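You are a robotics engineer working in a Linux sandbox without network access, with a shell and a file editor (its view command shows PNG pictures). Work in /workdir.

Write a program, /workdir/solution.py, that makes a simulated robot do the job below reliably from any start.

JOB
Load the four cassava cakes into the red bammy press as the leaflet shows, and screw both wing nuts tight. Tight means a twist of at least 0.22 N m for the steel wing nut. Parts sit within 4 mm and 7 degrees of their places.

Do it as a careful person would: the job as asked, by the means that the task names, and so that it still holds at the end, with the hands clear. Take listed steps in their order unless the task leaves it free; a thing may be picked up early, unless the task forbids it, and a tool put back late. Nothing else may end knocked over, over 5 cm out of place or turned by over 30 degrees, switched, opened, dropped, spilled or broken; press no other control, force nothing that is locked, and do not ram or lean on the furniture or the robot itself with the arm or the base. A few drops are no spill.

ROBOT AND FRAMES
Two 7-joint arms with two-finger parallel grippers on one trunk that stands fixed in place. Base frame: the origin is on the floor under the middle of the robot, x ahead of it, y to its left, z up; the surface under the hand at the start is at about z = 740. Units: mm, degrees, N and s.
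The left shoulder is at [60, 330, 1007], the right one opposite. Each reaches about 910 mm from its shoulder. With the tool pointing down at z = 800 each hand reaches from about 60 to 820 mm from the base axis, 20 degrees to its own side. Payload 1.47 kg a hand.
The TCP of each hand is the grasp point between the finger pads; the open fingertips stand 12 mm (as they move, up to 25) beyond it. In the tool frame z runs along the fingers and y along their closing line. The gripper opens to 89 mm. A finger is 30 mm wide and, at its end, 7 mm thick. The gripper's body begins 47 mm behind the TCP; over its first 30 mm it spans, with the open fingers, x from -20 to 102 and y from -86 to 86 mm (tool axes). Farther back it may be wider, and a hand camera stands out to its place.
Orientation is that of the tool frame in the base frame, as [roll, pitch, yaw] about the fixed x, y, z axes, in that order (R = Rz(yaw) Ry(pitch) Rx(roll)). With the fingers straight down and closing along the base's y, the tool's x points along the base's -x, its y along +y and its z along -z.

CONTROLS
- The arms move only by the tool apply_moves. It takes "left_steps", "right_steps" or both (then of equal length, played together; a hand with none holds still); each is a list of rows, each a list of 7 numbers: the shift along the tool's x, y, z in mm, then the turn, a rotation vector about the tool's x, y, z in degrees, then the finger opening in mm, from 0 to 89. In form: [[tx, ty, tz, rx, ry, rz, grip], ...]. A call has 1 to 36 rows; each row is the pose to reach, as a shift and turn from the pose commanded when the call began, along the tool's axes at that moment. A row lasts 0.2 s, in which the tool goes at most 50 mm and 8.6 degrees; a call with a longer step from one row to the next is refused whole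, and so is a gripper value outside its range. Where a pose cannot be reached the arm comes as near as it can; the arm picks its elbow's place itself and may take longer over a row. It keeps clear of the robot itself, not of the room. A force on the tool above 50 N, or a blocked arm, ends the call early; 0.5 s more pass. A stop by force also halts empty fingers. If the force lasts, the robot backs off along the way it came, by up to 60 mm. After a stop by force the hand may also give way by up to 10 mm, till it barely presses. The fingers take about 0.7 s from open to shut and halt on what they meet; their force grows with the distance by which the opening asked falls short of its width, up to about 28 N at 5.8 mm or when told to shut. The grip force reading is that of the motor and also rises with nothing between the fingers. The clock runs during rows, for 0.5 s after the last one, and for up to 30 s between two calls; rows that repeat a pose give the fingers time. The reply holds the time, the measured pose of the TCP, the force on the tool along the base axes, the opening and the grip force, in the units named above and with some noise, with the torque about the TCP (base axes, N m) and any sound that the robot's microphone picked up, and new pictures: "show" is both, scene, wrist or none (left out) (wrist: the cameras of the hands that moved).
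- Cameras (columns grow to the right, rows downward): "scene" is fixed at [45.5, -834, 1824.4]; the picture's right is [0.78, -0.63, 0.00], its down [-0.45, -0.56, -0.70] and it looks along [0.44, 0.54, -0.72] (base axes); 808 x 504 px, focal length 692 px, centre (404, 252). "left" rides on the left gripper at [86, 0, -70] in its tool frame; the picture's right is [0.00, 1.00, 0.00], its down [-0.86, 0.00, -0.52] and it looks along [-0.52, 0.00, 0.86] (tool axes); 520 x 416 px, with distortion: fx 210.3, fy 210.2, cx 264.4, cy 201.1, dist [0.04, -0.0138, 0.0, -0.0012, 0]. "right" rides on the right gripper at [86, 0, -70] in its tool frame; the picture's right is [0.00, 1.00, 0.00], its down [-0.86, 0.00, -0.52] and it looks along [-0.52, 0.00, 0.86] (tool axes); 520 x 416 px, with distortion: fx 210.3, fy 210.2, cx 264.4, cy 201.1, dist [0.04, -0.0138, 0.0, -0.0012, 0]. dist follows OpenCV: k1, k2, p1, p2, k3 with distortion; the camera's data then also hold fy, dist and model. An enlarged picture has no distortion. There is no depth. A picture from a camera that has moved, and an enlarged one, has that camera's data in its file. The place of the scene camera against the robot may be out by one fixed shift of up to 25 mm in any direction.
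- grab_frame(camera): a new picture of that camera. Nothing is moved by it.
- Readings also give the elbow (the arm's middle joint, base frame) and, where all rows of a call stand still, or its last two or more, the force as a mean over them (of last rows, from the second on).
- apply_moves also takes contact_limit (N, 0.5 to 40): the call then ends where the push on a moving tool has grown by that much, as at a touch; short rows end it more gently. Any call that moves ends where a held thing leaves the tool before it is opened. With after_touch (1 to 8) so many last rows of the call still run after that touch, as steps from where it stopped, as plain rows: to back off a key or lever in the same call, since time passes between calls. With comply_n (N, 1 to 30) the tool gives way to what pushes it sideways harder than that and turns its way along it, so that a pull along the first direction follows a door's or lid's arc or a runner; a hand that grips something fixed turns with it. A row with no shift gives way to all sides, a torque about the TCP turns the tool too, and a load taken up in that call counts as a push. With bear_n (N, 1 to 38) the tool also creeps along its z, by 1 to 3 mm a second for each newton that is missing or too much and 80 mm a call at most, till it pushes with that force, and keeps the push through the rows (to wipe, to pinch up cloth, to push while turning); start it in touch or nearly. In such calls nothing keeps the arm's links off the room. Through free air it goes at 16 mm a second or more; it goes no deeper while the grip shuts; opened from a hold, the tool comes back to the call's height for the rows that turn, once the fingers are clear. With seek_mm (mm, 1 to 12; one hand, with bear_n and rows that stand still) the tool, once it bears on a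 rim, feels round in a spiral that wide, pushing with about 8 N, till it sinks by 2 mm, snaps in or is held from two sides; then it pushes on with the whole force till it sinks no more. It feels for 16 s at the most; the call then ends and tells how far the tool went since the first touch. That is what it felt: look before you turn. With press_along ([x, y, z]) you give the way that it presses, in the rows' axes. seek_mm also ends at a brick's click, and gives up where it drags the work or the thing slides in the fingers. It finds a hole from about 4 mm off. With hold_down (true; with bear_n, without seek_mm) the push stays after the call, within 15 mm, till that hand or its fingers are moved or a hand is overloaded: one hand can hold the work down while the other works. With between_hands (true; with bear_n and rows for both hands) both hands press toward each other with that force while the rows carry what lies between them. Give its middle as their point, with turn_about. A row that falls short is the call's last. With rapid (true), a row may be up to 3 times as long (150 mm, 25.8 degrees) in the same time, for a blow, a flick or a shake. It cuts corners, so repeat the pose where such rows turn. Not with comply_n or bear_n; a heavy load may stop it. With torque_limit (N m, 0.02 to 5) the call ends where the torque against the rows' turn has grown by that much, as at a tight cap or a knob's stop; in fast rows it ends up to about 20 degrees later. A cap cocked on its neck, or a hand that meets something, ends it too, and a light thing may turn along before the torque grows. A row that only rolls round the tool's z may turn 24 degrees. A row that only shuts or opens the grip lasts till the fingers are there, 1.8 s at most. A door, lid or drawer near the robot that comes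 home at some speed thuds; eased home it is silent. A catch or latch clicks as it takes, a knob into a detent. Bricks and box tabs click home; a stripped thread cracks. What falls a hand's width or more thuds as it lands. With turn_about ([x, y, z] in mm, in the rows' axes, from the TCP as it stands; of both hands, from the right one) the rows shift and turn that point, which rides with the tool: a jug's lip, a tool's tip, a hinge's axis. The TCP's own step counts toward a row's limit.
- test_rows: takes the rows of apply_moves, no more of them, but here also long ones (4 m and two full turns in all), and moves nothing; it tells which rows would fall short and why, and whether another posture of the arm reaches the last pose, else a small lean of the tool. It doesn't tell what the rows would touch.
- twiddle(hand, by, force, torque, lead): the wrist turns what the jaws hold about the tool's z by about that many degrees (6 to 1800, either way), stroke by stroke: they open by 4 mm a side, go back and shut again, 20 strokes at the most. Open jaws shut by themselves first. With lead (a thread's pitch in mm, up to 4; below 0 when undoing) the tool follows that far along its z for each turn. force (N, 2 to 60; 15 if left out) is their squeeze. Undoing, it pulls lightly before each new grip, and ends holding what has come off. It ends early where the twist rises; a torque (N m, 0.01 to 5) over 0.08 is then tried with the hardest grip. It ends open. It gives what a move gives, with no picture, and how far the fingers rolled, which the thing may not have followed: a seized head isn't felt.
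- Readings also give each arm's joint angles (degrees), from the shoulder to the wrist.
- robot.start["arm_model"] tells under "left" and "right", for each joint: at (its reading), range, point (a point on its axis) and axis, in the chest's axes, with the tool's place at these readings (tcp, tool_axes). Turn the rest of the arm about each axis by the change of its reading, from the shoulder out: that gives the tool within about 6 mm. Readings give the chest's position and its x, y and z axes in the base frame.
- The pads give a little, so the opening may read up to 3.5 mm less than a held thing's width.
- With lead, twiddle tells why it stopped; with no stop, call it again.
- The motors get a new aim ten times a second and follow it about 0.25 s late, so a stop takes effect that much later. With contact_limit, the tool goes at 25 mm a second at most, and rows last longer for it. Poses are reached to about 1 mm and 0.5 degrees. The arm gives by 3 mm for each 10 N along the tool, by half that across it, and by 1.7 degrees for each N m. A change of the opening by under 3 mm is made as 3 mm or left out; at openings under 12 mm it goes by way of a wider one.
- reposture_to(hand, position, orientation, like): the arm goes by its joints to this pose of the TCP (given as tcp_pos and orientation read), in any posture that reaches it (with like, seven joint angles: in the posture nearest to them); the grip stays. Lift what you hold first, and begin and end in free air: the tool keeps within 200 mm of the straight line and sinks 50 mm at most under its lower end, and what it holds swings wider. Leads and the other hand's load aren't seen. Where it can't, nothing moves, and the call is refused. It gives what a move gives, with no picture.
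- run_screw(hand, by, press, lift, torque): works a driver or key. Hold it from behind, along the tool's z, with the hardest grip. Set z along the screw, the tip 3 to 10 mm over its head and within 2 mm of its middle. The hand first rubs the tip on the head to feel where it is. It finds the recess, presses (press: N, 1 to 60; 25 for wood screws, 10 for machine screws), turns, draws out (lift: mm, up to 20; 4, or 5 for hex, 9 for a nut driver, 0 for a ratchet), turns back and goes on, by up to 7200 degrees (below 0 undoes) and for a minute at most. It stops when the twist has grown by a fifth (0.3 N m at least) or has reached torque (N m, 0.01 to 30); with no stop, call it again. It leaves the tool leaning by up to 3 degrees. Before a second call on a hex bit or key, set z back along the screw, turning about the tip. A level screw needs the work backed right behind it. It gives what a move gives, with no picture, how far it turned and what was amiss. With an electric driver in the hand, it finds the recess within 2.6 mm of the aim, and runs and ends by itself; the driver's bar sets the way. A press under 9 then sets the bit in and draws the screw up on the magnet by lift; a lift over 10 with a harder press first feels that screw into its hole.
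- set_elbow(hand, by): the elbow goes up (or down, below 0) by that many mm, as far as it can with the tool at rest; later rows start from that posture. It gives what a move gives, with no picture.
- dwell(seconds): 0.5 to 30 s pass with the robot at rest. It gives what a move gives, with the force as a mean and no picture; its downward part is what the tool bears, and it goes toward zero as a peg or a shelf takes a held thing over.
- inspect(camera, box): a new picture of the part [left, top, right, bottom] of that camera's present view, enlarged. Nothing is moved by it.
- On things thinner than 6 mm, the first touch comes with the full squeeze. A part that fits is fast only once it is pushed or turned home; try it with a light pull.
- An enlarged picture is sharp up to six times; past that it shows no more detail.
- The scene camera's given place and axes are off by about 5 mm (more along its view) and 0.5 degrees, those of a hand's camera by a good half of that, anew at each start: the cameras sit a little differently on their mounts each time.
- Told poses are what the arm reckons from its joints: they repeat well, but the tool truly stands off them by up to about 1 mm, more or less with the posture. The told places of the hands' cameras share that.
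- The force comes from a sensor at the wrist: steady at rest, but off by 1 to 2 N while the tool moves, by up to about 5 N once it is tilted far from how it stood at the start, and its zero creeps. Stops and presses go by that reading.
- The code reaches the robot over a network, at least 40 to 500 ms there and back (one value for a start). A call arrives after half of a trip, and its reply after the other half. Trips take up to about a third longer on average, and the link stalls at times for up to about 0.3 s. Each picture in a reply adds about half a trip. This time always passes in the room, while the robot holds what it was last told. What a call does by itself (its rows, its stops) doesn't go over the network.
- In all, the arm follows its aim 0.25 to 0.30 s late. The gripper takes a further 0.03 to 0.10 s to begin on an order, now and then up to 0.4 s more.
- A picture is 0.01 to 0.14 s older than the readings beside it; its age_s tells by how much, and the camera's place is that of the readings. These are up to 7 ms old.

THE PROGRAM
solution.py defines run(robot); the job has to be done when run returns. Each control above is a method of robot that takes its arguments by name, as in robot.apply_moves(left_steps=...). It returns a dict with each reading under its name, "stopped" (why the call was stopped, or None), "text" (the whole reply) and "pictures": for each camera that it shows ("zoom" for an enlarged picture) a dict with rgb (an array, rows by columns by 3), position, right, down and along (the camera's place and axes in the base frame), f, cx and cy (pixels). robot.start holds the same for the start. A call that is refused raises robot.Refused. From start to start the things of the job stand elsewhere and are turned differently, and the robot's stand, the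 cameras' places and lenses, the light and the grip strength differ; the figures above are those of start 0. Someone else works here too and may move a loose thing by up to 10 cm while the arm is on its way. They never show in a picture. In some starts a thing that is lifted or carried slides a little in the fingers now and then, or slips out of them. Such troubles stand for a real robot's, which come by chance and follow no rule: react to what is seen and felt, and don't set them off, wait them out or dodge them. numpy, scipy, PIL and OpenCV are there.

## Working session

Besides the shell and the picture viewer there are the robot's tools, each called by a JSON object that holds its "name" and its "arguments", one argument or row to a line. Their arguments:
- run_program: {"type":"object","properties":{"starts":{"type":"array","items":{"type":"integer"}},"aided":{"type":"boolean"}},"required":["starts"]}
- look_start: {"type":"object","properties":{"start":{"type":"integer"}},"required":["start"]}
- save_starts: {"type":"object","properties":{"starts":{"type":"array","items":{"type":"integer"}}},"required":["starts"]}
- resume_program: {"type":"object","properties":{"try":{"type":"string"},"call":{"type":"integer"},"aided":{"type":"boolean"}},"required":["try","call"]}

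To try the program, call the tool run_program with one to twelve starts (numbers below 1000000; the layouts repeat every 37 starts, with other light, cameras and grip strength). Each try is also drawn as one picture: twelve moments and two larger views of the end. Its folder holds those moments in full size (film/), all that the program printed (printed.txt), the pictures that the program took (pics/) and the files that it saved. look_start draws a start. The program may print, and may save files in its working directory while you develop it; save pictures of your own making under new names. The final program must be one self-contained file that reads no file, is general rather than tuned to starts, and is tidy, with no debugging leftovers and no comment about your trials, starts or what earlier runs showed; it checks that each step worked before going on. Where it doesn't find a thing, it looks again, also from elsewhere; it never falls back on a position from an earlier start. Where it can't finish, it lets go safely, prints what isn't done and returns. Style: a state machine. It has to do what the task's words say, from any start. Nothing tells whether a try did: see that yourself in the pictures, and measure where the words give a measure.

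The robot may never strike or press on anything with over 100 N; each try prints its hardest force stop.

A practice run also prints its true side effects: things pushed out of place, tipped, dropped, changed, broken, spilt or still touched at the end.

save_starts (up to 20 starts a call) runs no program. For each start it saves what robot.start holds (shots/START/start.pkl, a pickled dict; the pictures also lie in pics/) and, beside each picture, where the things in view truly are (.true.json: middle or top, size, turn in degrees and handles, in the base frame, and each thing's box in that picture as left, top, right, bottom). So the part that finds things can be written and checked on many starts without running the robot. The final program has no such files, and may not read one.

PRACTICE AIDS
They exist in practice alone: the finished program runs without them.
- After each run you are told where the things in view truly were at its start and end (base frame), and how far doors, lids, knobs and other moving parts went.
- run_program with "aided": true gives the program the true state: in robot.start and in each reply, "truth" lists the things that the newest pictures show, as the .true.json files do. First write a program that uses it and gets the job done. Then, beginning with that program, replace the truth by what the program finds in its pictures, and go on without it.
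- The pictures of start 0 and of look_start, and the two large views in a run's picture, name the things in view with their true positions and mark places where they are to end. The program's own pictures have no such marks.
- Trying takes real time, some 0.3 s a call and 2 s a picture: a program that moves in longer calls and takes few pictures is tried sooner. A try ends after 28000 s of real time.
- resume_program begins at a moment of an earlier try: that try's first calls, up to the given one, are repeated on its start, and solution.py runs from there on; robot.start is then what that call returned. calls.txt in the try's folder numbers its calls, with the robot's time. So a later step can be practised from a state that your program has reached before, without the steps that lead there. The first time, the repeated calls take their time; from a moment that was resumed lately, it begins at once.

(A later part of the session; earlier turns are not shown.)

```bash
cd /workdir; cat src/e_hand.py src/f_plan.py
```

```text
# ---------------------------------------------------------------- the arms

class Trouble(Exception):
    """A step did not work out; the job looks again and goes on from what it then sees."""


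def tool_axes(yaw, tilt):
    """Fingers down with the camera trailing the heading yaw; tilt leans the fingers toward it."""
    return about_z(yaw) @ turn(np.multiply.outer(tilt, [0.0, -1.0, 0.0])) @ np.diag([-1.0, 1.0, -1.0])


def straight(start, end, step):
    """Poses along the straight way from one pose to another, at most step mm apart."""
    vector = turn_vector(start.R.T @ end.R)
    count = int(max(np.linalg.norm(end.p - start.p) / step, np.linalg.norm(vector) / min(step, 7))) + 1
    return [Pose(start.p + (end.p - start.p) * s, start.R @ turn(vector * s)) for s in np.arange(1, count + 1) / count]


class Hand:
    """One arm with its gripper and camera."""

    def __init__(self, robot, name, readings, world):
        self.robot, self.name, self.readings, self.world = robot, name, readings, world
        self.side = 1 if name == "left" else -1
        self.shoulder = np.add(readings["chest position"], (60, 330 * self.side, 0))
        self.asked = min(89.0, self.read("opening"))
        self.correction, self.calibrated = np.zeros(6), False
        place = self.shoulder + (500, 250 * self.side, 50)
        self.parking = Pose(place, tool_axes(heading(place - self.shoulder) + 90 * self.side, 0.0))

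    def read(self, name):
        return self.readings[f"{self.name}_{name}"]

    @property
    def pose(self):
        return Pose(self.read("tcp_pos"), Rotation.from_euler("xyz", self.read("orientation"), degrees=True).as_matrix())

    def command(self, control, **arguments):
        reply = getattr(self.robot, control)(**arguments)
        self.readings.update(reply)
        return reply

    # Reach

    def twist_of(self, positions, axes):
        """The tool's yaw against the arm's bearing, 0 to 360 over the range of the last joint."""
        return self.side * (heading(axes[..., 1]) - 90 - heading(positions - self.shoulder)) % 360

    @property
    def twist(self):
        joint = 180 + self.read("joint angles")[6]
        return joint + wrap(self.twist_of(self.pose.p, self.pose.R) - joint)

    @property
    def winding(self):
        """How far the upper arm has wound out of the posture with the elbow on top."""
        return abs(self.read("joint angles")[2])

    def slack(self, positions, axes):
        """How far tool poses lie inside the arm's range, in mm or degrees; below 0 is outside."""
        z = axes[..., 2]
        wrist = positions - 247 * z - self.shoulder
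        outward = toward(heading(wrist))
        forearm = outward
        for _ in range(3):
            inward = unit(dot(forearm, z)[..., None] * z - forearm)
            arm = wrist + 76 * inward
            length = np.linalg.norm(arm, axis=-1)
            drop = (np.arccos(np.clip((length ** 2 + 351 ** 2 - 298 ** 2) / (2 * 351 * length), -1, 1))
                    + np.radians(12.7) - np.arcsin(arm[..., 2] / length))[..., None]
            forearm = toward(heading(arm)) * np.cos(drop) - UP * np.sin(drop)
        return np.minimum.reduce([
            638 - length, flat_norm(arm) - 190, flat_norm(wrist + self.shoulder) - 290,
            3 * (angle_between(axes[..., 0], inward) - 10), 3 * (angle_between(z, forearm) - 18),
            angle_between(inward, outward) - 85])

    def gaps(self, positions, axes, opening, without=None, load=None):
        """For each tool pose, the free room round each point of the hand and of its load."""
        points, room = hand_points(round(opening))
        if load is not None:
            points, room = np.vstack([points, load]), np.r_[room, np.zeros(len(load))]
        cloud = positions[:, None] + points @ np.swapaxes(axes, 1, 2)
        return self.world.distance(cloud, 26, without) - room, cloud[..., 2] - TABLE - room

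    # Moving

    def follow(self, poses, **options):
        """Moves through the poses; gives the reason if the robot stopped on the way."""
        poses = list(poses)
        while poses:
            here, rows = self.pose, [np.zeros(6)]
            while poses and len(rows) <= 36:
                row = np.r_[here.local(poses[0].p), turn_vector(here.R.T @ poses[0].R)]
                if len(rows) > 1 and (np.linalg.norm(row[3:]) > 150 or np.linalg.norm(row[3:] - rows[-1][3:]) > 8.5):
                    break
                rows.append(row)
                poses.pop(0)
            steps = [[*map(float, row), float(self.asked)] for row in rows[1:]]
            stopped = self.command("apply_moves", **{f"{self.name}_steps": steps}, **options)["stopped"]
            if stopped:
                return stopped
        return None

    def go(self, poses):
        """Follows the poses through free air and checks that it has arrived."""
        stopped = self.follow([*poses, poses[-1]])
        distance, angle = self.pose.gap(poses[-1])
        if stopped or distance > 5 or angle > 3:
            raise Trouble(stopped or f"the {self.name} arm fell {distance:.0f} mm and {angle:.0f} degrees short")

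    def go_straight(self, goal, step=20):
        self.go(straight(self.pose, goal, step))

    def settle(self, goal, tolerance=0.35):
        """Takes out what is left of the level distance to the goal."""
        for _ in range(3):
            if flat_distance(self.pose.p, goal.p) > tolerance:
                self.go([goal])

    def lower(self, goal, force, step=1.5):
        """Goes down gently until it is at the goal or meets this force; gives what is left."""
        self.follow(straight(self.pose, goal, step), contact_limit=force)
        return self.pose.p[2] - goal.p[2]

    def seek(self, width):
        """Bears down lightly and feels round in a spiral for the hole under what it holds."""
        down = (-UP @ self.pose.R).tolist()
        self.follow([self.pose] * 2, bear_n=6, seek_mm=width, press_along=down)

    def set_opening(self, opening, rows=1):
        self.asked = float(np.clip(opening, 0, 89))
        self.follow([self.pose] * rows)

    def travel(self, goal, opening=None, without=None, load=None):
        """Rises, swings round the shoulder as low as is safe, and sinks to the goal."""
        opening = self.asked if opening is None else opening
        start = self.pose
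        way = self.way(start, goal, max(opening, self.asked), without, load)
        rise = straight(start, way[0], 20) + way[:1] if way[0].p[2] > start.p[2] + 1 else []
        if rise and opening != self.asked:
            self.go(rise)
            rise = []
        self.asked = opening
        sink = way[-1:] + straight(way[-1], goal, 20) if way[-1].p[2] > goal.p[2] + 1 else []
        self.go(rise + way + sink)

    def way(self, start, goal, opening, without, load):
        def described(pose, twist):
            offset = pose.p - self.shoulder
            yaw = heading(offset) + self.side * twist
            tilt = np.degrees(np.arctan2(pose.axis @ toward(yaw), -pose.axis[2]))
            return np.r_[heading(offset), flat_norm(offset), twist, tilt, turn_vector(tool_axes(yaw, tilt).T @ pose.R)]

        a, b = described(start, self.twist), described(goal, self.twist_of(goal.p, goal.R))
        least = min(0.0, self.slack(start.p, start.R), self.slack(goal.p, goal.R)) - 2
        fine = np.linspace(0, 1, 400)[:, None]
        timings = (fine, np.minimum(1, 2 * fine), np.maximum(0, 2 * fine - 1))
        options = sorted((z + 0.2 * bulge + 8 * timing, z, bulge, timing)
                         for z in np.arange(min(start.p[2], goal.p[2]), 1150, 12)
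                         for bulge in (0, 80, 170) for timing in range(3))
        shapes = {}
        for _, z, bulge, timing in options:
            if (bulge, timing) not in shapes:
                values = a + (b - a) * np.hstack([fine, fine, np.tile(timings[timing], 5)])
                radius = values[:, 1:2] - bulge * np.sin(np.pi * fine)
                shapes[bulge, timing] = (self.shoulder + toward(values[:, 0]) * radius,
                                         tool_axes(values[:, 0] + self.side * values[:, 2], values[:, 3]) @ turn(values[:, 4:]))
            positions, axes = shapes[bulge, timing]
            positions[:, 2] = np.linspace(max(z, start.p[2]), max(z, goal.p[2]), len(fine))
            turned = np.linalg.norm(np.diff(axes, axis=0), axis=(1, 2)) / np.radians(6.5) / np.sqrt(2)
            progress = np.r_[0, np.cumsum(np.maximum(np.linalg.norm(np.diff(positions, axis=0), axis=1) / 32, turned))]
            rows = np.searchsorted(progress, np.linspace(0, progress[-1], int(progress[-1]) + 2)).clip(max=len(fine) - 1)
            positions, axes = positions[rows], axes[rows]
            if self.slack(positions, axes).min() > least:
                around, above = self.gaps(positions, axes, opening, without, load)
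                if around.min() > 11 and above.min() > 50:
                    return [Pose(p, R) for p, R in zip(positions, axes)]
        raise Trouble(f"the {self.name} arm has no free way")

    def untangle(self):
        """Brings the joints back to their usual posture, at the parking place."""
        orientation = Rotation.from_matrix(self.parking.R).as_euler("xyz", degrees=True)
        self.command("reposture_to", hand=self.name, position=self.parking.p.tolist(),
                     orientation=orientation.tolist(), like=[-27.0, 12.0, 0.0, 85.0, 0.0, 80.0, -90.0])

    def park(self):
        if self.pose.gap(self.parking)[0] > 10 and not (self.winding > 20 and self.pose.p[2] > 1040):
            self.travel(self.parking)
        if self.winding > 20:
            self.untangle()

    # Looking

    def view(self, box):
        reply = self.robot.inspect(camera=self.name, box=[int(value) for value in box])
        fingers = Shape(finger_solids(self.read("opening")) + PALM)
        return View(reply["pictures"]["zoom"], self.correction, [(fingers, self.pose)])

    def look(self, point, radius):
        """An enlarged picture of what lies within the radius of this point."""
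        there = (self.pose @ Pose(CAMERA_PLACE, CAMERA_AXES)).local(point)
        half = np.array([5, 4]) * np.clip(round(radius * CAMERA_FOCAL / there[2] / 4), 9, 52)
        centre = np.clip((there[:2] / there[2] * CAMERA_FOCAL + CAMERA_CENTRE).round(), half, CAMERA_SIZE - half)
        return self.view([*(centre - half), *(centre + half)])

    def viewpoint(self, point, distance, twists, slant=20):
        """The easiest pose from which the camera sees the point that far off the tool's axis."""
        twists, tilts = (grid.ravel() for grid in np.meshgrid(twists, np.arange(-30.0, 31, 10)))
        axes = tool_axes(heading(point - self.shoulder) + self.side * twists, tilts)
        positions = point - axes @ (CAMERA_PLACE + distance * turn([0, -slant, 0]) @ UP)
        around, above = self.gaps(positions, axes, self.asked)
        slack = self.slack(positions, axes)
        costs = np.abs(tilts) + np.maximum(0, 25 - slack) + 0.05 * np.abs(self.twist_of(positions, axes) - self.twist)
        costs[(slack < 0) | (around.min(1) < 12) | (above.min(1) < 55)] = np.inf
        best = costs.argmin()
        return Pose(positions[best], axes[best]) if np.isfinite(costs[best]) else None

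    def calibrate(self, trust):
        """Finds how the camera sits on the hand, from the press's drain holes seen from three sides.

        The press's pose is fitted along, within trust (mm) of where it was thought to be.
        """
        press, sightings = self.world.press, []
        point = press([np.clip(press.local(self.shoulder)[0] - 20, -1, 1) * 33, 0, PLATE_TOP - TABLE])
        for first in (20, 100, 180, 260):
            pose = self.viewpoint(point, 200, np.arange(first, first + 51, 10.0)) if len(sightings) < 3 else None
            if pose:
                self.travel(pose)
                view = self.look(point, 110)
                places, pixels = drain_holes(view, press)
                sightings += [(view, places, pixels)] * (len(places) >= 9)
        if not sightings:
            return

        def moved(x):
            return Pose(press.p + (x[6], x[7], 0), about_z(x[8]) @ press.R)

        def misses(x):
            found = [(view.correct(x[:6]).project(moved(x)(places)) - pixels).ravel() for view, places, pixels in sightings]
            return np.concatenate([*found, 0.7 * x / (4, 4, 4, 0.5, 0.5, 0.5, trust, trust, trust / 8)])

        x = least_squares(misses, np.zeros(9), loss="soft_l1", f_scale=0.5).x
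        if np.median(np.abs(misses(x))) < 1:
            self.correction, self.calibrated = x[:6], True
            self.world.fixtures["press"] = moved(x)


# ---------------------------------------------------------------- planning

# Of an upright part: the height of the grip on it, the least height of the fingertips, its width.
HOLD = {"ring": (24, 10, 51), "cake": (17, 9, 42), "plunger": (31, 17, 22), "bar": (11, 2, 34), "nut": (16.5, 4, 39.5)}
# How low the fingertips may go when a part is set in.
FINGER_FLOOR = {"ring": 769.0, "cake": 798.0, "plunger": 798.0, "bar": 823.0, "nut": 842.0}
TILTS = (0, 10, -10, 20, -20, 30, -30, 38, -38, 45, -45)
ALL_ROUND = np.arange(0.0, 360.0, 10.0)
HOVER = 70.0

Hold = namedtuple("Hold", "cost point across width lowest steepest square")
Grip = namedtuple("Grip", "cost tool width square")
Goal = namedtuple("Goal", "cost pose turns slot")
Move = namedtuple("Move", "cost hand part width opening pick place slot")


def grip_pose(point, yaw, tilt, lowest, width):
    """The tool pose whose pads close on the point with their lowest corner at this height."""
    R = tool_axes(yaw, float(tilt))
    sine, cosine, height = abs(R[2, 0]), -R[2, 2], point[2] - lowest
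    behind = max(min(5, height / (sine + cosine)), (height - PAD_HALF * sine) / cosine)
    aside = PAD_HALF - (height - behind * cosine) / sine if tilt else 0.0
    return Pose(point + (behind - fingertip(width)) * R[:, 2] + aside * np.sign(R[2, 0]) * R[:, 0], R)


def lowest_finger(tool, width):
    return tool([(x, 0, fingertip(width)) for x in (-PAD_HALF, PAD_HALF)])[:, 2].min()


def is_round(kind, pose):
    """Whether the part looks the same from all sides."""
    return kind not in ("nut", "bar") and pose.lean < 12


def holds(kind, pose):
    """Where the fingers can close on a part that lies at this pose."""
    if pose.lean < 25:
        height, lowest, width = HOLD[kind]
        if kind == "bar":
            return [Hold(x / 4, (side * x, 0, height), (0, -side, 0), width, lowest, 40, True)
                    for x in (30, 50, 70) for side in (1, -1)]
        across = (1, 0, 0) if kind == "nut" or is_round(kind, pose) else np.cross(UP, pose.R[2])
        found = [Hold(0, (0, 0, height), across, width, lowest, 45, True)]
        if kind == "nut":
            found += [Hold(20 + abs(angle), (0, 0, 8), toward(90.0 + angle), 18, 2, 30, True) for angle in (0, 15, -15)]
        return found
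    if kind != "nut":
        height, lowest, width = {"ring": (18, 12, 51), "cake": (11, 9, 42), "plunger": (33, 2, 22)}[kind]
        return [Hold(0, (0, 0, height), np.cross(UP, pose.R[2]), width, lowest, 45, True)]
    found, corners = [], SHAPES["nut"].corners * (1, 0, 1)
    for angle, cost, steepest in ((0, 0, 45), (17, 30, 45), (33, 25, 45), (50, 35, 30), (70, 50, 20), (90, 40, 10)):
        for side in (1, -1) if 0 < angle < 90 else (1,):
            across = turn([0, side * angle, 0])[:, 0]
            span = corners @ across
            ends = [corners[np.abs(span - end) < 0.1].mean(0) for end in (span.min(), span.max())]
            found.append(Hold(cost, np.mean(ends, axis=0), across, np.ptp(span), 1.5, steepest, angle == 0))
    return found


def grips(kind, pose):
    """Ways to hold a part, the cheapest first. By a square grip it can be stood up or set in."""
    found, foot = [], pose(SHAPES[kind].corners)[:, 2].min()
    ways = (-90,) if kind == "bar" or is_round(kind, pose) else (-90, 90)
    for hold, way, tilt in product(holds(kind, pose), ways, TILTS):
        if abs(tilt) <= hold.steepest:
            yaw = heading(pose.R @ hold.across) + way
            tool = grip_pose(pose(hold.point), yaw, tilt, foot + hold.lowest, hold.width)
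            for shift in (0, 8, -8) if abs(tilt) <= 10 and hold.steepest > 20 and kind != "bar" else (0,):
                found.append(Grip(hold.cost + 0.5 * abs(tilt) + 2.5 * abs(shift),
                                  pose.inverse() @ tool.shifted(shift * toward(yaw)), hold.width, hold.square))
    return sorted((grip for grip in found if kind != "bar" or sees_hole(pose @ grip.tool, pose)), key=lambda grip: grip.cost)


def sees_hole(tool, bar):
    """Whether the hand's camera sees the bar out to beyond its nearer hole."""
    end = bar((np.sign(bar.local(tool.p)[0]) * (STUDS[1] + 14), 0, 18))
    there = (tool @ Pose(CAMERA_PLACE, CAMERA_AXES)).local(end)
    return there[2] > 0 and there[1] / there[2] * CAMERA_FOCAL + CAMERA_CENTRE[1] > 15


class Planner:
    """Chooses the hand, the grip and the goal for the next part."""

    def __init__(self, world, hands):
        self.world, self.hands = world, hands
        self.spoilt, self.known = [], {}

    def stances(self, hand, tool, pivot, turns, opening, without=None):
        """The tool pose turned round a pivot: what each turn costs (inf if it cannot be), and the poses."""
        key = (hand.name, np.r_[tool.p, pivot, 100 * tool.R.ravel(), len(turns), opening].round().tobytes())
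            positions, axes = pivot + about_z(turns) @ (tool.p - pivot), about_z(turns) @ tool.R
            above = np.maximum(positions + 50 * UP, np.minimum(positions + 105 * UP, positions * (1, 1, 0) + 925 * UP))
            slack = np.minimum(hand.slack(positions, axes), hand.slack(above, axes))
            costs = np.where(slack > 0, 0.4 * np.maximum(0, 25 - slack), np.inf)
            reached = np.flatnonzero(slack > 0)
            if len(reached):
                around, above = hand.gaps(positions[reached], axes[reached], opening, without)
                costs[reached] += np.sqrt((np.maximum(0, 8 - around) ** 2).sum(1))
                costs[reached[(around.min(1) < 1.2) | (above.min(1) < 0.5)]] = np.inf
            for pose in self.spoilt:
                costs += 40 * ((flat_norm(positions - pose.p) < 25) & (angle_between(axes[..., 0], pose.R[:, 0]) < 28))
            self.known[key] = costs, positions, axes

    def best_move(self, part, pose, goals):
        """The cheapest move of a part that lies at this pose to one of goals(grip)."""
        best = None
        turns = ALL_ROUND if is_round(part.kind, pose) else np.zeros(1)
        key = np.r_[pose.p, pose.R.ravel()].tobytes()
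            self.known[key] = grips(part.kind, pose)
        for grip in self.known[key]:
            if best and grip.cost + 15 > best.cost:
                break
            targets = goals(grip)
            for hand in self.hands if targets else ():
                for gap, cost in ((7, 0), (4, 15)):
                    picks = self.stances(hand, pose @ grip.tool, pose.p, turns, grip.width + 2 * gap, part)
                    if np.isfinite(picks[0]).any():
                        break
                else:
                    continue
                twists = hand.twist_of(*picks[1:])
                starts = grip.cost + cost + picks[0] + 0.02 * np.abs(twists - hand.twist)
                for goal in targets:
                    places = self.stances(hand, goal.pose @ grip.tool, goal.pose.p, goal.turns, grip.width + 8, part)
                    totals = (starts[:, None] + goal.cost + places[0]
                              + 0.05 * np.abs(twists[:, None] - hand.twist_of(*places[1:])))
                    i, j = np.unravel_index(totals.argmin(), totals.shape)
                    if totals[i, j] < (best.cost if best else np.inf):
                        best = Move(totals[i, j], hand, part, grip.width, grip.width + 2 * gap,
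                                    Pose(picks[1][i], picks[2][i]), Pose(places[1][j], places[2][j]), goal.slot)
        return best

    def slot_goal(self, kind, slot, grip):
        pose = self.world.slot_pose(kind, slot)
        lift = max(0.0, FINGER_FLOOR[kind] - lowest_finger(pose @ grip.tool, grip.width))
        steep = angle_between(grip.tool.axis, -UP) > 31 and kind != "bar"
        return Goal(np.inf if steep else 0, pose.raised(lift), np.array([0.0, 180.0]) if kind == "bar" else ALL_ROUND, slot)

    def table_goal(self, part, R, spot, grip, turns=ALL_ROUND, cost=0.0):
        pose = part.shape.resting(R, spot, self.world.floor(spot))
        lift = max(0.0, self.world.floor(spot) + 1.5 - lowest_finger(pose @ grip.tool, grip.width))
        return Goal(cost + lift, pose.raised(lift), turns, None)

    def spots(self, part, near):
        """Open places on the table, the best first."""
        grid = disc(480, 30) + self.world.press.p + 12 * UP
        grid = grid[(grid[:, 0] > 340) & (grid[:, 0] < self.world.press.p[0] + 120)]
        room = self.world.distance(grid, 110, part)
        reach = np.min([flat_norm(grid - hand.shoulder) for hand in self.hands], axis=0)
        costs = (0.4 * (110 - room) + 0.03 * (flat_norm(grid - near) + flat_norm(grid - self.world.press.p))
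                 + 0.1 * np.maximum(0, np.abs(reach - 500) - 80))
        chosen = []
        for index in np.argsort(costs):
            if room[index] > part.shape.size + 12 and all(flat_distance(grid[index], s) > 70 for _, s in chosen):
                chosen.append((costs[index], grid[index]))
        return chosen[:20]

    def standing_goals(self, part, pose, grip, spots):
        """Ways to put a part down so nearly upright that it settles on its foot."""
        options = [(rest, stood_up(pose, rest).R) for rest in (0, 8, 15, 22) + (30, 38) * (part.kind != "nut")]
        options = [(rest, R) for rest, R in options if angle_between(R @ grip.tool.axis, -UP) < 47]
        return [self.table_goal(part, R, spot, grip, cost=cost + 1.5 * rest)
                for rest, R in options[:2] for cost, spot in spots if grip.square]

    def onward(self, part, pose, spots):
        """The move that sets an upright part in, or that stands a fallen one up."""
        def goals(grip):
            if pose.lean < 25:
                return [self.slot_goal(part.kind, slot, grip) for slot in self.world.free_slots(part.kind)]
            return self.standing_goals(part, pose, grip, spots)

        return self.best_move(part, pose, goals)

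    def replan(self, move, held, to_slot):
        """A new goal for a part that has shifted in the fingers, or that would not go in."""
        self.known = {}
        hand, part, grip = move.hand, move.part, Grip(0, held.inverse(), move.width, True)
        pose = hand.pose @ held
        spots = self.spots(part, pose.p)[:6]
        choices = ([self.slot_goal(part.kind, move.slot, grip)] if to_slot else [],
                   self.standing_goals(part, pose, grip, spots),
                   [self.table_goal(part, pose.R, spot, grip, cost=cost) for cost, spot in spots])
        for goals in choices:
            moves = []
            for goal in goals:
                costs, positions, axes = self.stances(hand, goal.pose @ grip.tool, goal.pose.p, goal.turns, move.width + 8)
                costs = costs + goal.cost + 0.1 * np.abs(hand.twist_of(positions, axes) - hand.twist)
                best = costs.argmin()
                moves.append(move._replace(cost=costs[best], place=Pose(positions[best], axes[best]), slot=goal.slot))
            if any(np.isfinite(option.cost) for option in moves):
                return min(moves, key=lambda option: option.cost)
        return None

    def upright_stance(self, tool, turns, opening, without=None):
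        """The hand that best takes this tool pose, turned round its own axis, and the turned pose."""
        self.known, options = {}, []
        for hand in self.hands:
            costs, positions, axes = self.stances(hand, tool, tool.p, turns, opening, without)
            costs = (costs + 0.1 * np.abs(hand.twist_of(positions, axes) - 180 - 80 * hand.side)
                     + 0.02 * flat_distance(tool.p, hand.pose.p))
            options.append((costs.min(), hand, Pose(positions[costs.argmin()], axes[costs.argmin()])))
        cost, hand, pose = min(options, key=lambda option: option[0])
        if not np.isfinite(cost):
            raise Trouble("neither hand can stand upright there")
        return hand, pose

    def detour(self, part):
        """A move to another place on the table from which the part can go on."""
        fallback = None
        for cost, spot in self.spots(part, part.middle):
            if flat_distance(spot, part.middle) < 40 and part.upright:
                continue
            moves = []
            for angle in [0.0] if part.upright else np.arange(0.0, 360.0, 30.0):
                R = about_z(angle) @ part.pose.R
                turns = ALL_ROUND if part.upright else np.zeros(1)
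                move = self.best_move(part, part.pose, lambda grip: [self.table_goal(part, R, spot, grip, turns)])
                after = move and self.onward(part, move.place @ move.pick.inverse() @ part.pose, [(0, spot)])
                fallback = fallback or move
                if after:
                    moves.append(move._replace(cost=move.cost + after.cost))
            if moves:
                return min(moves, key=lambda move: move.cost)
        return fallback

    def roundabout(self, part):
        """A move over the table for a part that cannot go straight into the press."""
        move = None if part.upright else self.onward(part, part.pose, self.spots(part, part.middle)[:5])
        return move or self.detour(part)

    def plan(self, kind):
        """The next move that brings a part of this kind nearer to its place, if there is one."""
        self.known = {}
        parts, slots = self.world.loose(kind), self.world.free_slots(kind)
        moves = [[self.best_move(part, part.pose, lambda grip: [self.slot_goal(kind, slot, grip)])
                  if part.upright else None for slot in slots] for part in parts]
        costs = np.array([[move.cost if move else 500 for move in row] for row in moves])
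        chosen = [moves[i][j] for i, j in zip(*linear_sum_assignment(costs)) if moves[i][j]]
        if chosen:
            return min(chosen, key=lambda move: move.cost + 0.02 * flat_distance(move.pick.p, move.hand.pose.p))
        for way in (self.roundabout, self.make_room):
            for part in parts:
                move = way(part)
                if move:
                    return move
        return None

    def make_room(self, part):
        """A move that takes a neighbour away from a part that no grip fits."""
        def gap(other):
            return part.shape.distance(part.pose.local(other.middle[None]), 999)[0] - other.shape.size

        for other in sorted((other for other in self.world.loose() if other is not part), key=gap)[:4]:
            if other.kind != "bar" and gap(other) < 60:
                far = [spot for _, spot in self.spots(other, other.middle)
                       if flat_distance(spot, part.middle) > part.shape.size + 120]
                move = self.best_move(other, other.pose, lambda grip: [
                    self.table_goal(other, other.pose.R, spot, grip) for spot in far[:5]])
                if move:
                    return move
        return None
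```

```bash
cd /workdir; cat dev/res.sh dev/lg.sh dev/ed.py dev/devsol.py dev/lib.py; cat solution.py; ls runs
```

```text
#!/bin/bash
# res.sh [pickle]  -> writes the dev solution.py, resuming from that state
if [ -n "$1" ]; then sed "s#^RESUME=None#RESUME='$(realpath $1)'#" /workdir/dev/devsol.py > /workdir/solution.py; else cp /workdir/dev/devsol.py /workdir/solution.py; fi; grep ^RESUME /workdir/solution.py
#!/bin/bash
# notes-only view of a log: lg.sh run [from]
f=/workdir/runs/$1*/log.txt
grep -E '^\[[0-9]+\] (#|REF|   )|stopped|SOUND|repos' $f | awk -v n=${2:-0} '{k=substr($1,2,length($1)-2)+0} k>=n' | sed -E 's/stopped in row ([0-9]+) \((left|right) hand\): the force on the tool changed.*/TOUCH r\1/' | cut -c1-${3:-200}
import glob
def sub(p,*pairs):
    p=glob.glob('/workdir/src/'+p+'*.py')[0] if len(p)==1 else p
    s=open(p).read()
    for a,b in zip(pairs[::2],pairs[1::2]):
        assert a in s,(p,a[:80])
        s=s.replace(a,b)
    open(p,'w').write(s)
def between(p,a,b,new):
    p=glob.glob('/workdir/src/'+p+'*.py')[0]
    s=open(p).read(); i=s.index(a); j=s.index(b,i) if b else len(s)
    open(p,'w').write(s[:i]+new+s[j:])
import sys; sys.path.insert(0,'/workdir/dev')
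import harness
from harness import *
sources(globals()); harness.NS=globals()
RESUME=None
def run(robot):
    robot=Spy(robot)
    if RESUME:
        old,state=restore(RESUME)
        fresh=Job.__new__(Job); r=type('R',(),{'start':old.hands[0].readings})(); Job.__init__(fresh,r)
        for k,v in vars(fresh).items():
            if not hasattr(old,k): setattr(old,k,v)
        for h,g in zip(old.hands,fresh.hands):
            h.parking=g.parking
            for k,v in vars(g).items():
                if not hasattr(h,k): setattr(h,k,v)
        for p in old.world.parts:
            if not hasattr(p,'propped'): p.propped=False
        old.run(state)
    else: Job(robot).run()
    print('real',round(time.time()-robot.t0),round(robot.real),'calls',robot.n)
import glob,json,pickle,sys,time
import numpy as np
from PIL import Image
np.set_printoptions(precision=2,suppress=True,linewidth=200)
for _f in sorted(glob.glob('/workdir/src/*.py')): exec(compile(open(_f).read(),_f,'exec'))
sys.path.insert(0,'/workdir/dev')
from mont import mont
def load(path):
    path=path[:-4] if path.endswith('.png') else path
    d=json.load(open(path+'.json')); d['rgb']=np.array(Image.open(path+'.png').convert('RGB')); return d
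def overlay(v,shape,pose,im=None,col=(0,255,0),k=1,screens=()):
    im=cv2.resize(v.rgb,None,fx=k,fy=k,interpolation=cv2.INTER_CUBIC) if im is None else im
    P,_=v.visible(shape,pose,screens)
    for u in (v.project(pose(P))+.5)*k-.5: cv2.circle(im,(int(u[0]*16),int(u[1]*16)),14,col,-1,cv2.LINE_AA,4)
    return im
import harness; harness.NS=globals()
def zooms(R):
    ns=[int(l[1:l.index(']')]) for l in open(R+'/log.txt') if ' inspect ' in l]
    return dict(zip(ns[::-1],sorted(glob.glob(R+'/pics/*_zoom.png'),key=lambda f:int(os.path.basename(f).split('_')[0]))[::-1]))
def state_before(R,n):
    fs=[f for f in sorted(glob.glob(R+'/st/*.pkl'),key=os.path.getmtime) if int(os.path.basename(f).split('_')[0])<n]
    return harness.restore(fs[-1])[0]
def viewof(R,n,job=None):
    job=job or state_before(R,n); pic=load(zooms(R)[n]); pose=None
    import re
    name=None
    for l in open(R+'/log.txt'):
        k=int(l[1:l.index(']')])
        if k==n and ' inspect ' in l: name=l.split()[1]
    for l in open(R+'/log.txt'):
        k=int(l[1:l.index(']')])
        m=re.match(r'\[\d+\] '+name+r' .* t\d+ (\[.*?\]) (\[.*?\]) F .* op \S* (\S+) ',l)
        if m and k<n: pose=Pose(eval(m[1]),Rotation.from_euler('xyz',eval(m[2]),degrees=True).as_matrix()); op=float(m[3])
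    h=[h for h in job.hands if h.name[0]==name][0]
    v=View(pic,h.correction,[(Shape(finger_solids(op)+PALM),pose)]); v.tool=pose; v.opening=op
    return v
import os
import sys; sys.path.insert(0,'/workdir/dev')
import harness
from harness import *
sources(globals()); harness.NS=globals()
RESUME='/workdir/runs/013_start0/st/099_choose.pkl'
def run(robot):
    robot=Spy(robot)
    if RESUME:
        old,state=restore(RESUME)
        fresh=Job.__new__(Job); r=type('R',(),{'start':old.hands[0].readings})(); Job.__init__(fresh,r)
        for k,v in vars(fresh).items():
            if not hasattr(old,k): setattr(old,k,v)
        for h,g in zip(old.hands,fresh.hands):
            h.parking=g.parking
            for k,v in vars(g).items():
                if not hasattr(h,k): setattr(h,k,v)
        for p in old.world.parts:
            if not hasattr(p,'propped'): p.propped=False
        old.run(state)
    else: Job(robot).run()
    print('real',round(time.time()-robot.t0),round(robot.real),'calls',robot.n)
002_start0
003_start11
004_start11
005_start11
006_start11
007_start11
008_start0
008_start3
009_start2
010_start12
010_start13
010_start14
010_start15
010_start16
010_start17
010_start2
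010_start47
010_start6
010_start8
011_start13
011_start15
012_start0
013_start0
014_start0
015_start0
```

{"name": "resume_program", "arguments": {
  "try": "013_start0",
  "call": 99,
  "aided": true
}}

```text
start 0: the program ran to its end; ended at 944 s after 220 calls; force stops 0; side effects: none; picture: runs/016_start0/film.png
truly, at the start (base frame, mm): press ring middle [602.0, 244.0, 758.0], turned 135.0 degrees; cassava cake middle [616.0, -384.0, 755.0], turned -90.0 degrees; wooden plunger middle [659.0, 132.0, 760.0], turned -44.0 degrees; press ring middle [437.0, 197.0, 758.0], turned -73.0 degrees; cassava cake middle [616.0, -464.0, 755.0], turned -90.0 degrees; wooden plunger middle [722.0, -33.0, 760.0], turned -78.0 degrees; press ring middle [707.0, 251.0, 758.0], turned 71.0 degrees; cassava cake middle [696.0, -384.0, 755.0], turned -90.0 degrees; wooden plunger middle [711.0, -121.0, 760.0], turned -113.0 degrees; press ring middle [498.0, 281.0, 758.0], turned -44.0 degrees; cassava cake middle [696.0, -464.0, 755.0], turned -90.0 degrees; wooden plunger middle [673.0, -193.0, 760.0], turned -79.0 degrees; press bar middle [467.0, -141.0, 749.0], turned -91.0 degrees; steel wing nut middle [728.0, 122.0, 751.0], turned -105.0 degrees; steel wing nut middle [708.0, -256.0, 751.0], turned -90.0 degrees
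truly, at the end (base frame, mm): press ring middle [592.0, -104.0, 778.0], turned -102.0 degrees; press ring middle [593.0, -169.0, 778.0], turned 40.0 degrees; wooden plunger middle [593.0, -169.0, 802.0], turned -114.0 degrees; wooden plunger middle [592.0, -103.0, 802.0], turned -69.0 degrees; press bar middle [592.0, -70.0, 831.0], turned -90.0 degrees; steel wing nut middle [593.0, -224.0, 851.0], turned 46.0 degrees; blue enamel tray middle [656.0, -424.0, 746.0], turned -90.0 degrees
real 617 606 calls 319
```

```bash
cd /workdir; cat dev/harness.py; ls runs | tail -2
```

```text
"""dev only: wraps the robot, logs calls, exposes truth"""
import glob,time,pickle,sys,traceback,os,io
import numpy as np, cv2
np.set_printoptions(precision=2,suppress=True,linewidth=220)
SPY=[None]
def sources(ns,upto='z'):
    for f in sorted(glob.glob('/workdir/src/*.py')):
        if f.split('/')[-1][0]<=upto: exec(compile(open(f).read(),f,'exec'),ns)
def note(*a):
    if SPY[0]: SPY[0].log('#',*a)
LAST=[None]
def draw(v,shape,pose,screens=(),again=False):
    if not SPY[0]: return
    im=LAST[0] if again and LAST[0] is not None else v.rgb.copy(); LAST[0]=im
    P,_=v.visible(shape,pose,screens)
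    for u in v.project(pose(P)): cv2.circle(im,(int(u[0]*16),int(u[1]*16)),20,(0,255,255) if again else (0,255,0),-1,cv2.LINE_AA,4)
    os.makedirs('dbg',exist_ok=True); cv2.imwrite(f'dbg/{SPY[0].n:03d}.jpg',im[...,::-1])
NS={}
class P(pickle.Pickler):
    def persistent_id(s,o):
        if isinstance(o,Spy): return ('robot',)
        if isinstance(o,type) and NS.get(o.__name__) is o: return ('cls',o.__name__)
        if isinstance(o,NS['View']): return ('none',)
        if isinstance(o,NS['Shape']):
            for k,v in NS['SHAPES'].items():
                if v is o: return ('shape',k)
        if isinstance(o,dict) and 'rgb' in o: return ('none',)
class U(pickle.Unpickler):
    def persistent_load(s,i):
        return {'robot':lambda:SPY[0],'cls':lambda:NS[i[1]],'none':lambda:None,'shape':lambda:NS['SHAPES'][i[1]]}[i[0]]()
def stage(job,state):
    s=SPY[0]; s.log('==',state,f'real {time.time()-s.t0:.0f}')
    job.planner.known={}
    os.makedirs('st',exist_ok=True)
    with open(f'st/{s.n:03d}_{state}.pkl','wb') as f: P(f).dump(job)
def restore(path):
    job=U(open(path,'rb')).load(); n,state=os.path.basename(path)[:-4].split('_',1)
    if SPY[0]: SPY[0].n=int(n)
    return job,state
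class Spy:
    def __init__(s,robot):
        s._r=robot; s.start=robot.start; s.Refused=robot.Refused; s.n=0; s.f=open('log.txt','w',buffering=1); s.seen=[]; s.t0=time.time(); s.real=0; SPY[0]=s
    def log(s,*a): print(f'[{s.n}]',*a,file=s.f)
    def __getattr__(s,name):
        fn=getattr(s._r,name)
        def call(**kw):
            t=time.time()
            try: r=fn(**kw)
            except s.Refused as e: s.log('REFUSED',name,e); raise
            s.real+=time.time()-t; s.n+=1
            h='left' if ('left_steps' in kw or kw.get('hand')=='left' or kw.get('camera')=='left') else 'right'
            if 'truth' in r: s.seen=r['truth']
            o={k:v for k,v in kw.items() if not k.endswith('_steps') and k not in('hand','camera','position','orientation','like','press_along')}
            if name=='inspect':
                s.log(h[0],'inspect',kw['box'])
                if s.seen:
                    with open('truth.txt','a') as f: print(s.n,[(t['name'].split()[-1],t['centre'],t['yaw'],t['tilt']) for t in s.seen],file=f)
                return r
            n=len(kw.get(h+'_steps',[])); g=kw[h+'_steps'][-1][6] if n else ''
            if h+'_tcp_pos' in r:
                s.log(h[0],name[:5],n,o or '',f"t{r['clock']:.0f}",r[h+'_tcp_pos'],r[h+'_orientation'],'F',r[h+'_force'],'op',g and round(g,1),r[h+'_opening'],r[h+'_gripper_force'],'q',[round(a) for a in r[h+'_joint angles']],(r.get('stopped') or '')[:150], *(['SOUND',r[k]] for k in r if 'sound' in k))
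            if name in('twiddle','run_screw') or 'seek_mm' in kw: s.log('   ',{k:v for k,v in r.items() if not k.startswith(('left','right','chest','pictures','text','truth'))},'T',r[h+'_torque'])
            return r
        return call
015_start0
016_start0
```

```bash
cd /workdir; cat runs/016_start0/printed.txt; dev/lg.sh 016 99 220
```

```text
real 617 606 calls 319
[99] # move cake right 3 16 [ 618.01 -383.69  755.  ] 0 tilt 0 0
[102] # pick shift [-1.39  0.05  0.  ] 0 True gap 9.1
[107] # held 0.9 88 [-0.37  0.22  2.49] lean 0.1
[107] # target 0.85 147 [0.69 0.3  0.31]
[110] # lowered: off [ 0.09 -0.07 -0.03] lift 26.3
[113] # in slot cake 3 0.91 45 [ 1.24 -0.58 -0.2 ] lean 0.2
[113] # move cake right 1 16 [ 696.78 -384.19  755.  ] 0 tilt 0 0
[115] # pick shift [-0.27  0.45  0.  ] 0 True gap 10.1
[121] # held 0.91 89 [-0.83  0.42  0.64] lean 0.6
[121] # target 0.87 148 [0.45 0.02 0.31]
[126] # lowered: off [-0.27 -0.5  -0.18] lift 27.8
[129] # in slot cake 1 0.91 47 [ 0.61 -1.23 -0.23] lean 0.1
[129] # move cake right 0 16 [ 616.11 -463.79  755.  ] 0 tilt 0 0
[131] # pick shift [0.19 0.06 0.  ] 0 True gap 9.2
[136] # held 0.9 89 [-0.22  0.    0.46] lean 0.6
[136] # target 0.87 146 [ 1.36 -0.13  0.49]
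[138] # lowered: off [-0.53  0.16 -0.39] lift 28.1
[141] # in slot cake 0 0.93 40 [2.84 1.12 0.08] lean 0.2
[141] # move cake right 2 16 [ 696.39 -464.27  755.  ] 0 tilt 0 0
[144] # pick shift [-0.13  0.34  0.  ] 0 True gap 10.1
[149] # held 0.95 86 [0.06 0.12 4.4 ] lean 0.1
[149] # target 0.87 142 [0.98 0.49 0.45]
[151] # lowered: off [ 0.04 -0.06  0.19] lift 23.7
[154] # in slot cake 2 0.93 45 [ 0.23 -1.21 -0.16] lean 0.1
[154] # move plunger right 0 18 [ 712.52 -119.81  760.  ] 0 tilt 10 10
[156] # pick shift [-0.56 -0.7  -0.  ] 0 True gap 12.0
[162] # held 0.83 126 [-0.85  0.6   0.61] lean 0.9
[162] # target 0.88 130 [1.53 0.42 0.12]
[164] # lowered: off [ 0.55 -0.19 -1.72] lift 0.0
[167] # in slot plunger 0 0.83 108 [1.47 0.17 0.12] lean 0.8
[167] # move plunger right 1 19 [ 672.77 -193.25  760.  ] 0 tilt 10 10
[169] # pick shift [ 0.91  0.31 -0.  ] 0 True gap 7.7
[174] # held 0.82 139 [-0.44  0.29  0.25] lean 0.8
[174] # target 0.89 130 [-0.   -0.26  0.34]
[179] # lowered: off [-0.19  0.84 -0.65] lift 0.0
[182] # in slot plunger 1 0.96 113 [-0.46  0.71  0.26] lean 0.7
[182] # move plunger right 2 21 [722.99 -32.71 760.  ] 0 tilt 10 10
[184] # pick shift [-0.08  0.23 -0.  ] 0 True gap 12.0
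[189] # held 0.88 128 [-0.31 -0.43 -0.08] lean 1.2
[189] # target 0.88 129 [0.83 0.52 0.18]
[194] # lowered: off [-0.16 -1.03 -1.6 ] lift 0.0
[197] # in slot plunger 2 0.85 137 [0.68 0.16 0.28] lean 0.8
[197] # move plunger left 3 18 [658.48 132.35 760.  ] 0 tilt 10 10
[200] # pick shift [-0.48  0.77 -0.  ] 0 True gap 8.5
[205] # held 0.83 117 [-1.71  1.26  0.63] lean 1.0
[205] # target 0.8 138 [0.5  0.86 0.14]
[209] # lowered: off [ 0.53 -0.38 -1.22] lift 0.0
[212] # in slot plunger 3 0.95 111 [ 0.18 -0.73  0.27] lean 0.9
[212] # move bar right 0 18 [ 467.48 -140.69  749.  ] 0 tilt 0 0
[215] # pick shift [-0.44  0.42 -0.  ] 0 True gap 12.0
[220] # held 0.82 94 [-0.88 -0.14  0.73] lean 0.7
[220] # target 0.0 0 [0. 0. 0.]
[222] # lowered: off [ 0.22  0.02 -1.07] lift 0.0
[225] # in slot bar 0 0.79 188 [-0.17  0.9  -1.56] lean 0.5
[225] # move nut right 0 4 [ 708.27 -255.33  751.4 ] 0 tilt 0 0
[227] # pick shift [ 0.04  0.23 -0.  ] 0 True gap 6.3
[233] # held 0.91 131 [-0.69 -0.34  0.97] lean 0.6
[233] # target 0.87 38 [ 1.68  0.3  -0.18]
[235] r apply 12 {'contact_limit': 4} t486 [593.3, -223.1, 874.8] [179.7, -0.6, 10.1] F [-0.1, 0.0, 0.4] op 30.5 39.5 23.0 q [0, 20, 12, 108, -5, 52, 5] TOUCH r12
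[235] # lowered: off [-0.06  0.1  -0.39] lift 0.0
[238] # in slot nut 0 0.96 135 [ 1.2   0.01 -1.11] lean 0.5
[238] # move nut left 1 7 [727.01 121.78 751.4 ] 0 tilt 10 10
[241] # pick shift [-0.2   0.26 -0.  ] 0 True gap 11.5
[246] # held 0.76 136 [-0.75 -0.08  1.09] lean 1.1
[246] # target 0.71 24 [-0.18 -0.12  0.04]
[251] l apply 12 {'contact_limit': 4} t517 [589.1, 84.2, 877.7] [179.5, -10.9, -20.4] F [0.1, -0.3, 0.1] op 30.5 39.5 22.7 q [33, 20, -8, 110, 4, 40, 2] TOUCH r12
[251] # lowered: off [-0.17  0.4  -0.4 ] lift 0.0
[254] # in slot nut 1 0.86 136 [-0.67  0.    0.01] lean 0.5
[257] # nut 0.93 136 [ 592.32 -223.1   845.57] 100 lean 0.6
[263]     {'stopped': None, 'clock': 602.7, 'fingers rolled': 1060.0, 'strokes': 7} T [0.01, -0.08, -0.01]
[263] # clock: 602.7 | left_tcp_pos: [559.8, 579.8, 1057.4] | left_orientation: [-179.8, 0.0, -63.4] | left_force: [0.6, -0.4, 0.0] | left_mean force: [0.61, -0.3, 0.03] | left_torque: [0.06, 0.08, 0.01] | left_opening: 
[265] # nut 0.94 136 [ 593.67 -222.69  842.16] 120 lean 0.6
[269] # nut 0.94 136 [593.15  82.64 846.76] 69 lean 0.7
[275]     {'stopped': None, 'clock': 691.1, 'fingers rolled': 1190.0, 'strokes': 7} T [0.06, -0.05, -0.02]
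[275] # clock: 691.1 | left_tcp_pos: [559.8, 579.8, 1057.4] | left_orientation: [-179.8, 0.0, -63.4] | left_force: [0.2, -0.6, 0.0] | left_mean force: [0.27, -0.66, -0.04] | left_torque: [0.09, 0.02, 0.01] | left_opening
[277] # nut 0.94 136 [593.36  83.39 841.53] 139 lean 0.5
[280] # nut 0.9 136 [592.47  82.33 842.54] 139 lean 1.0
[285]     {'stopped': None, 'clock': 772.2, 'fingers rolled': 1080.0, 'strokes': 7} T [0.04, -0.04, -0.02]
[285] # clock: 772.2 | left_tcp_pos: [559.8, 579.8, 1057.4] | left_orientation: [-179.8, 0.0, -63.4] | left_force: [0.7, -0.4, 0.0] | left_mean force: [0.67, -0.36, 0.03] | left_torque: [0.06, 0.1, 0.01] | left_opening: 
[287] # nut 0.93 136 [593.21  83.43 838.32] 139 lean 0.4
[290] # nut 0.92 136 [ 592.95 -223.41  842.53] 120 lean 0.8
[296]     {'stopped': 'the grip shut on nothing', 'clock': 843.9, 'fingers rolled': 710.0, 'strokes': 5} T [0.02, 0.07, -0.04]
[296] # clock: 843.9 | left_tcp_pos: [559.5, 579.9, 1057.4] | left_orientation: [-179.8, 0.0, -63.4] | left_force: [0.5, -0.2, 0.4] | left_mean force: [0.45, -0.17, 0.35] | left_torque: [0.03, 0.07, 0.01] | left_opening:
[298] # nut 0.91 136 [ 593.79 -222.97  839.18] 61 lean 0.1
[301] r repos 0  t856 [560.1, -579.6, 1057.4] [179.9, -0.1, 63.4] F [0.8, -0.2, -0.6] op  16.8 0.0 q [-27, 16, 0, 81, 0, 82, -90] 
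[303] # nut 0.88 136 [591.84  82.43 839.73] 141 lean 1.1
[306]     {'stopped': 'the grip shut on nothing', 'clock': 884.6, 'fingers rolled': 85.0, 'strokes': 2} T [0.08, 0.01, -0.01]
[306] # clock: 884.6 | left_tcp_pos: [592.8, 82.4, 865.1] | left_orientation: [-179.7, -0.1, -64.2] | left_force: [0.5, -0.8, 0.7] | left_mean force: [0.84, -1.01, 1.25] | left_torque: [0.08, 0.01, -0.01] | left_opening:
[308] # nut 0.9 135 [591.8   83.26 838.93] 137 lean 0.1
[311] # nut 0.95 136 [ 593.64 -223.41  839.9 ] 62 lean 0.8
[315]     {'stopped': 'the grip shut on nothing', 'clock': 934.1, 'fingers rolled': 318.0, 'strokes': 4} T [0.1, -0.04, -0.03]
[315] # clock: 934.1 | left_tcp_pos: [560.2, 579.6, 1057.6] | left_orientation: [-179.9, 0.2, -63.4] | left_force: [0.2, -0.2, 0.2] | left_mean force: [0.28, -0.22, 0.19] | left_torque: [0.03, 0.03, 0.02] | left_opening:
[317] # nut 0.9 136 [ 593.47 -222.51  838.8 ] 46 lean 0.1
```

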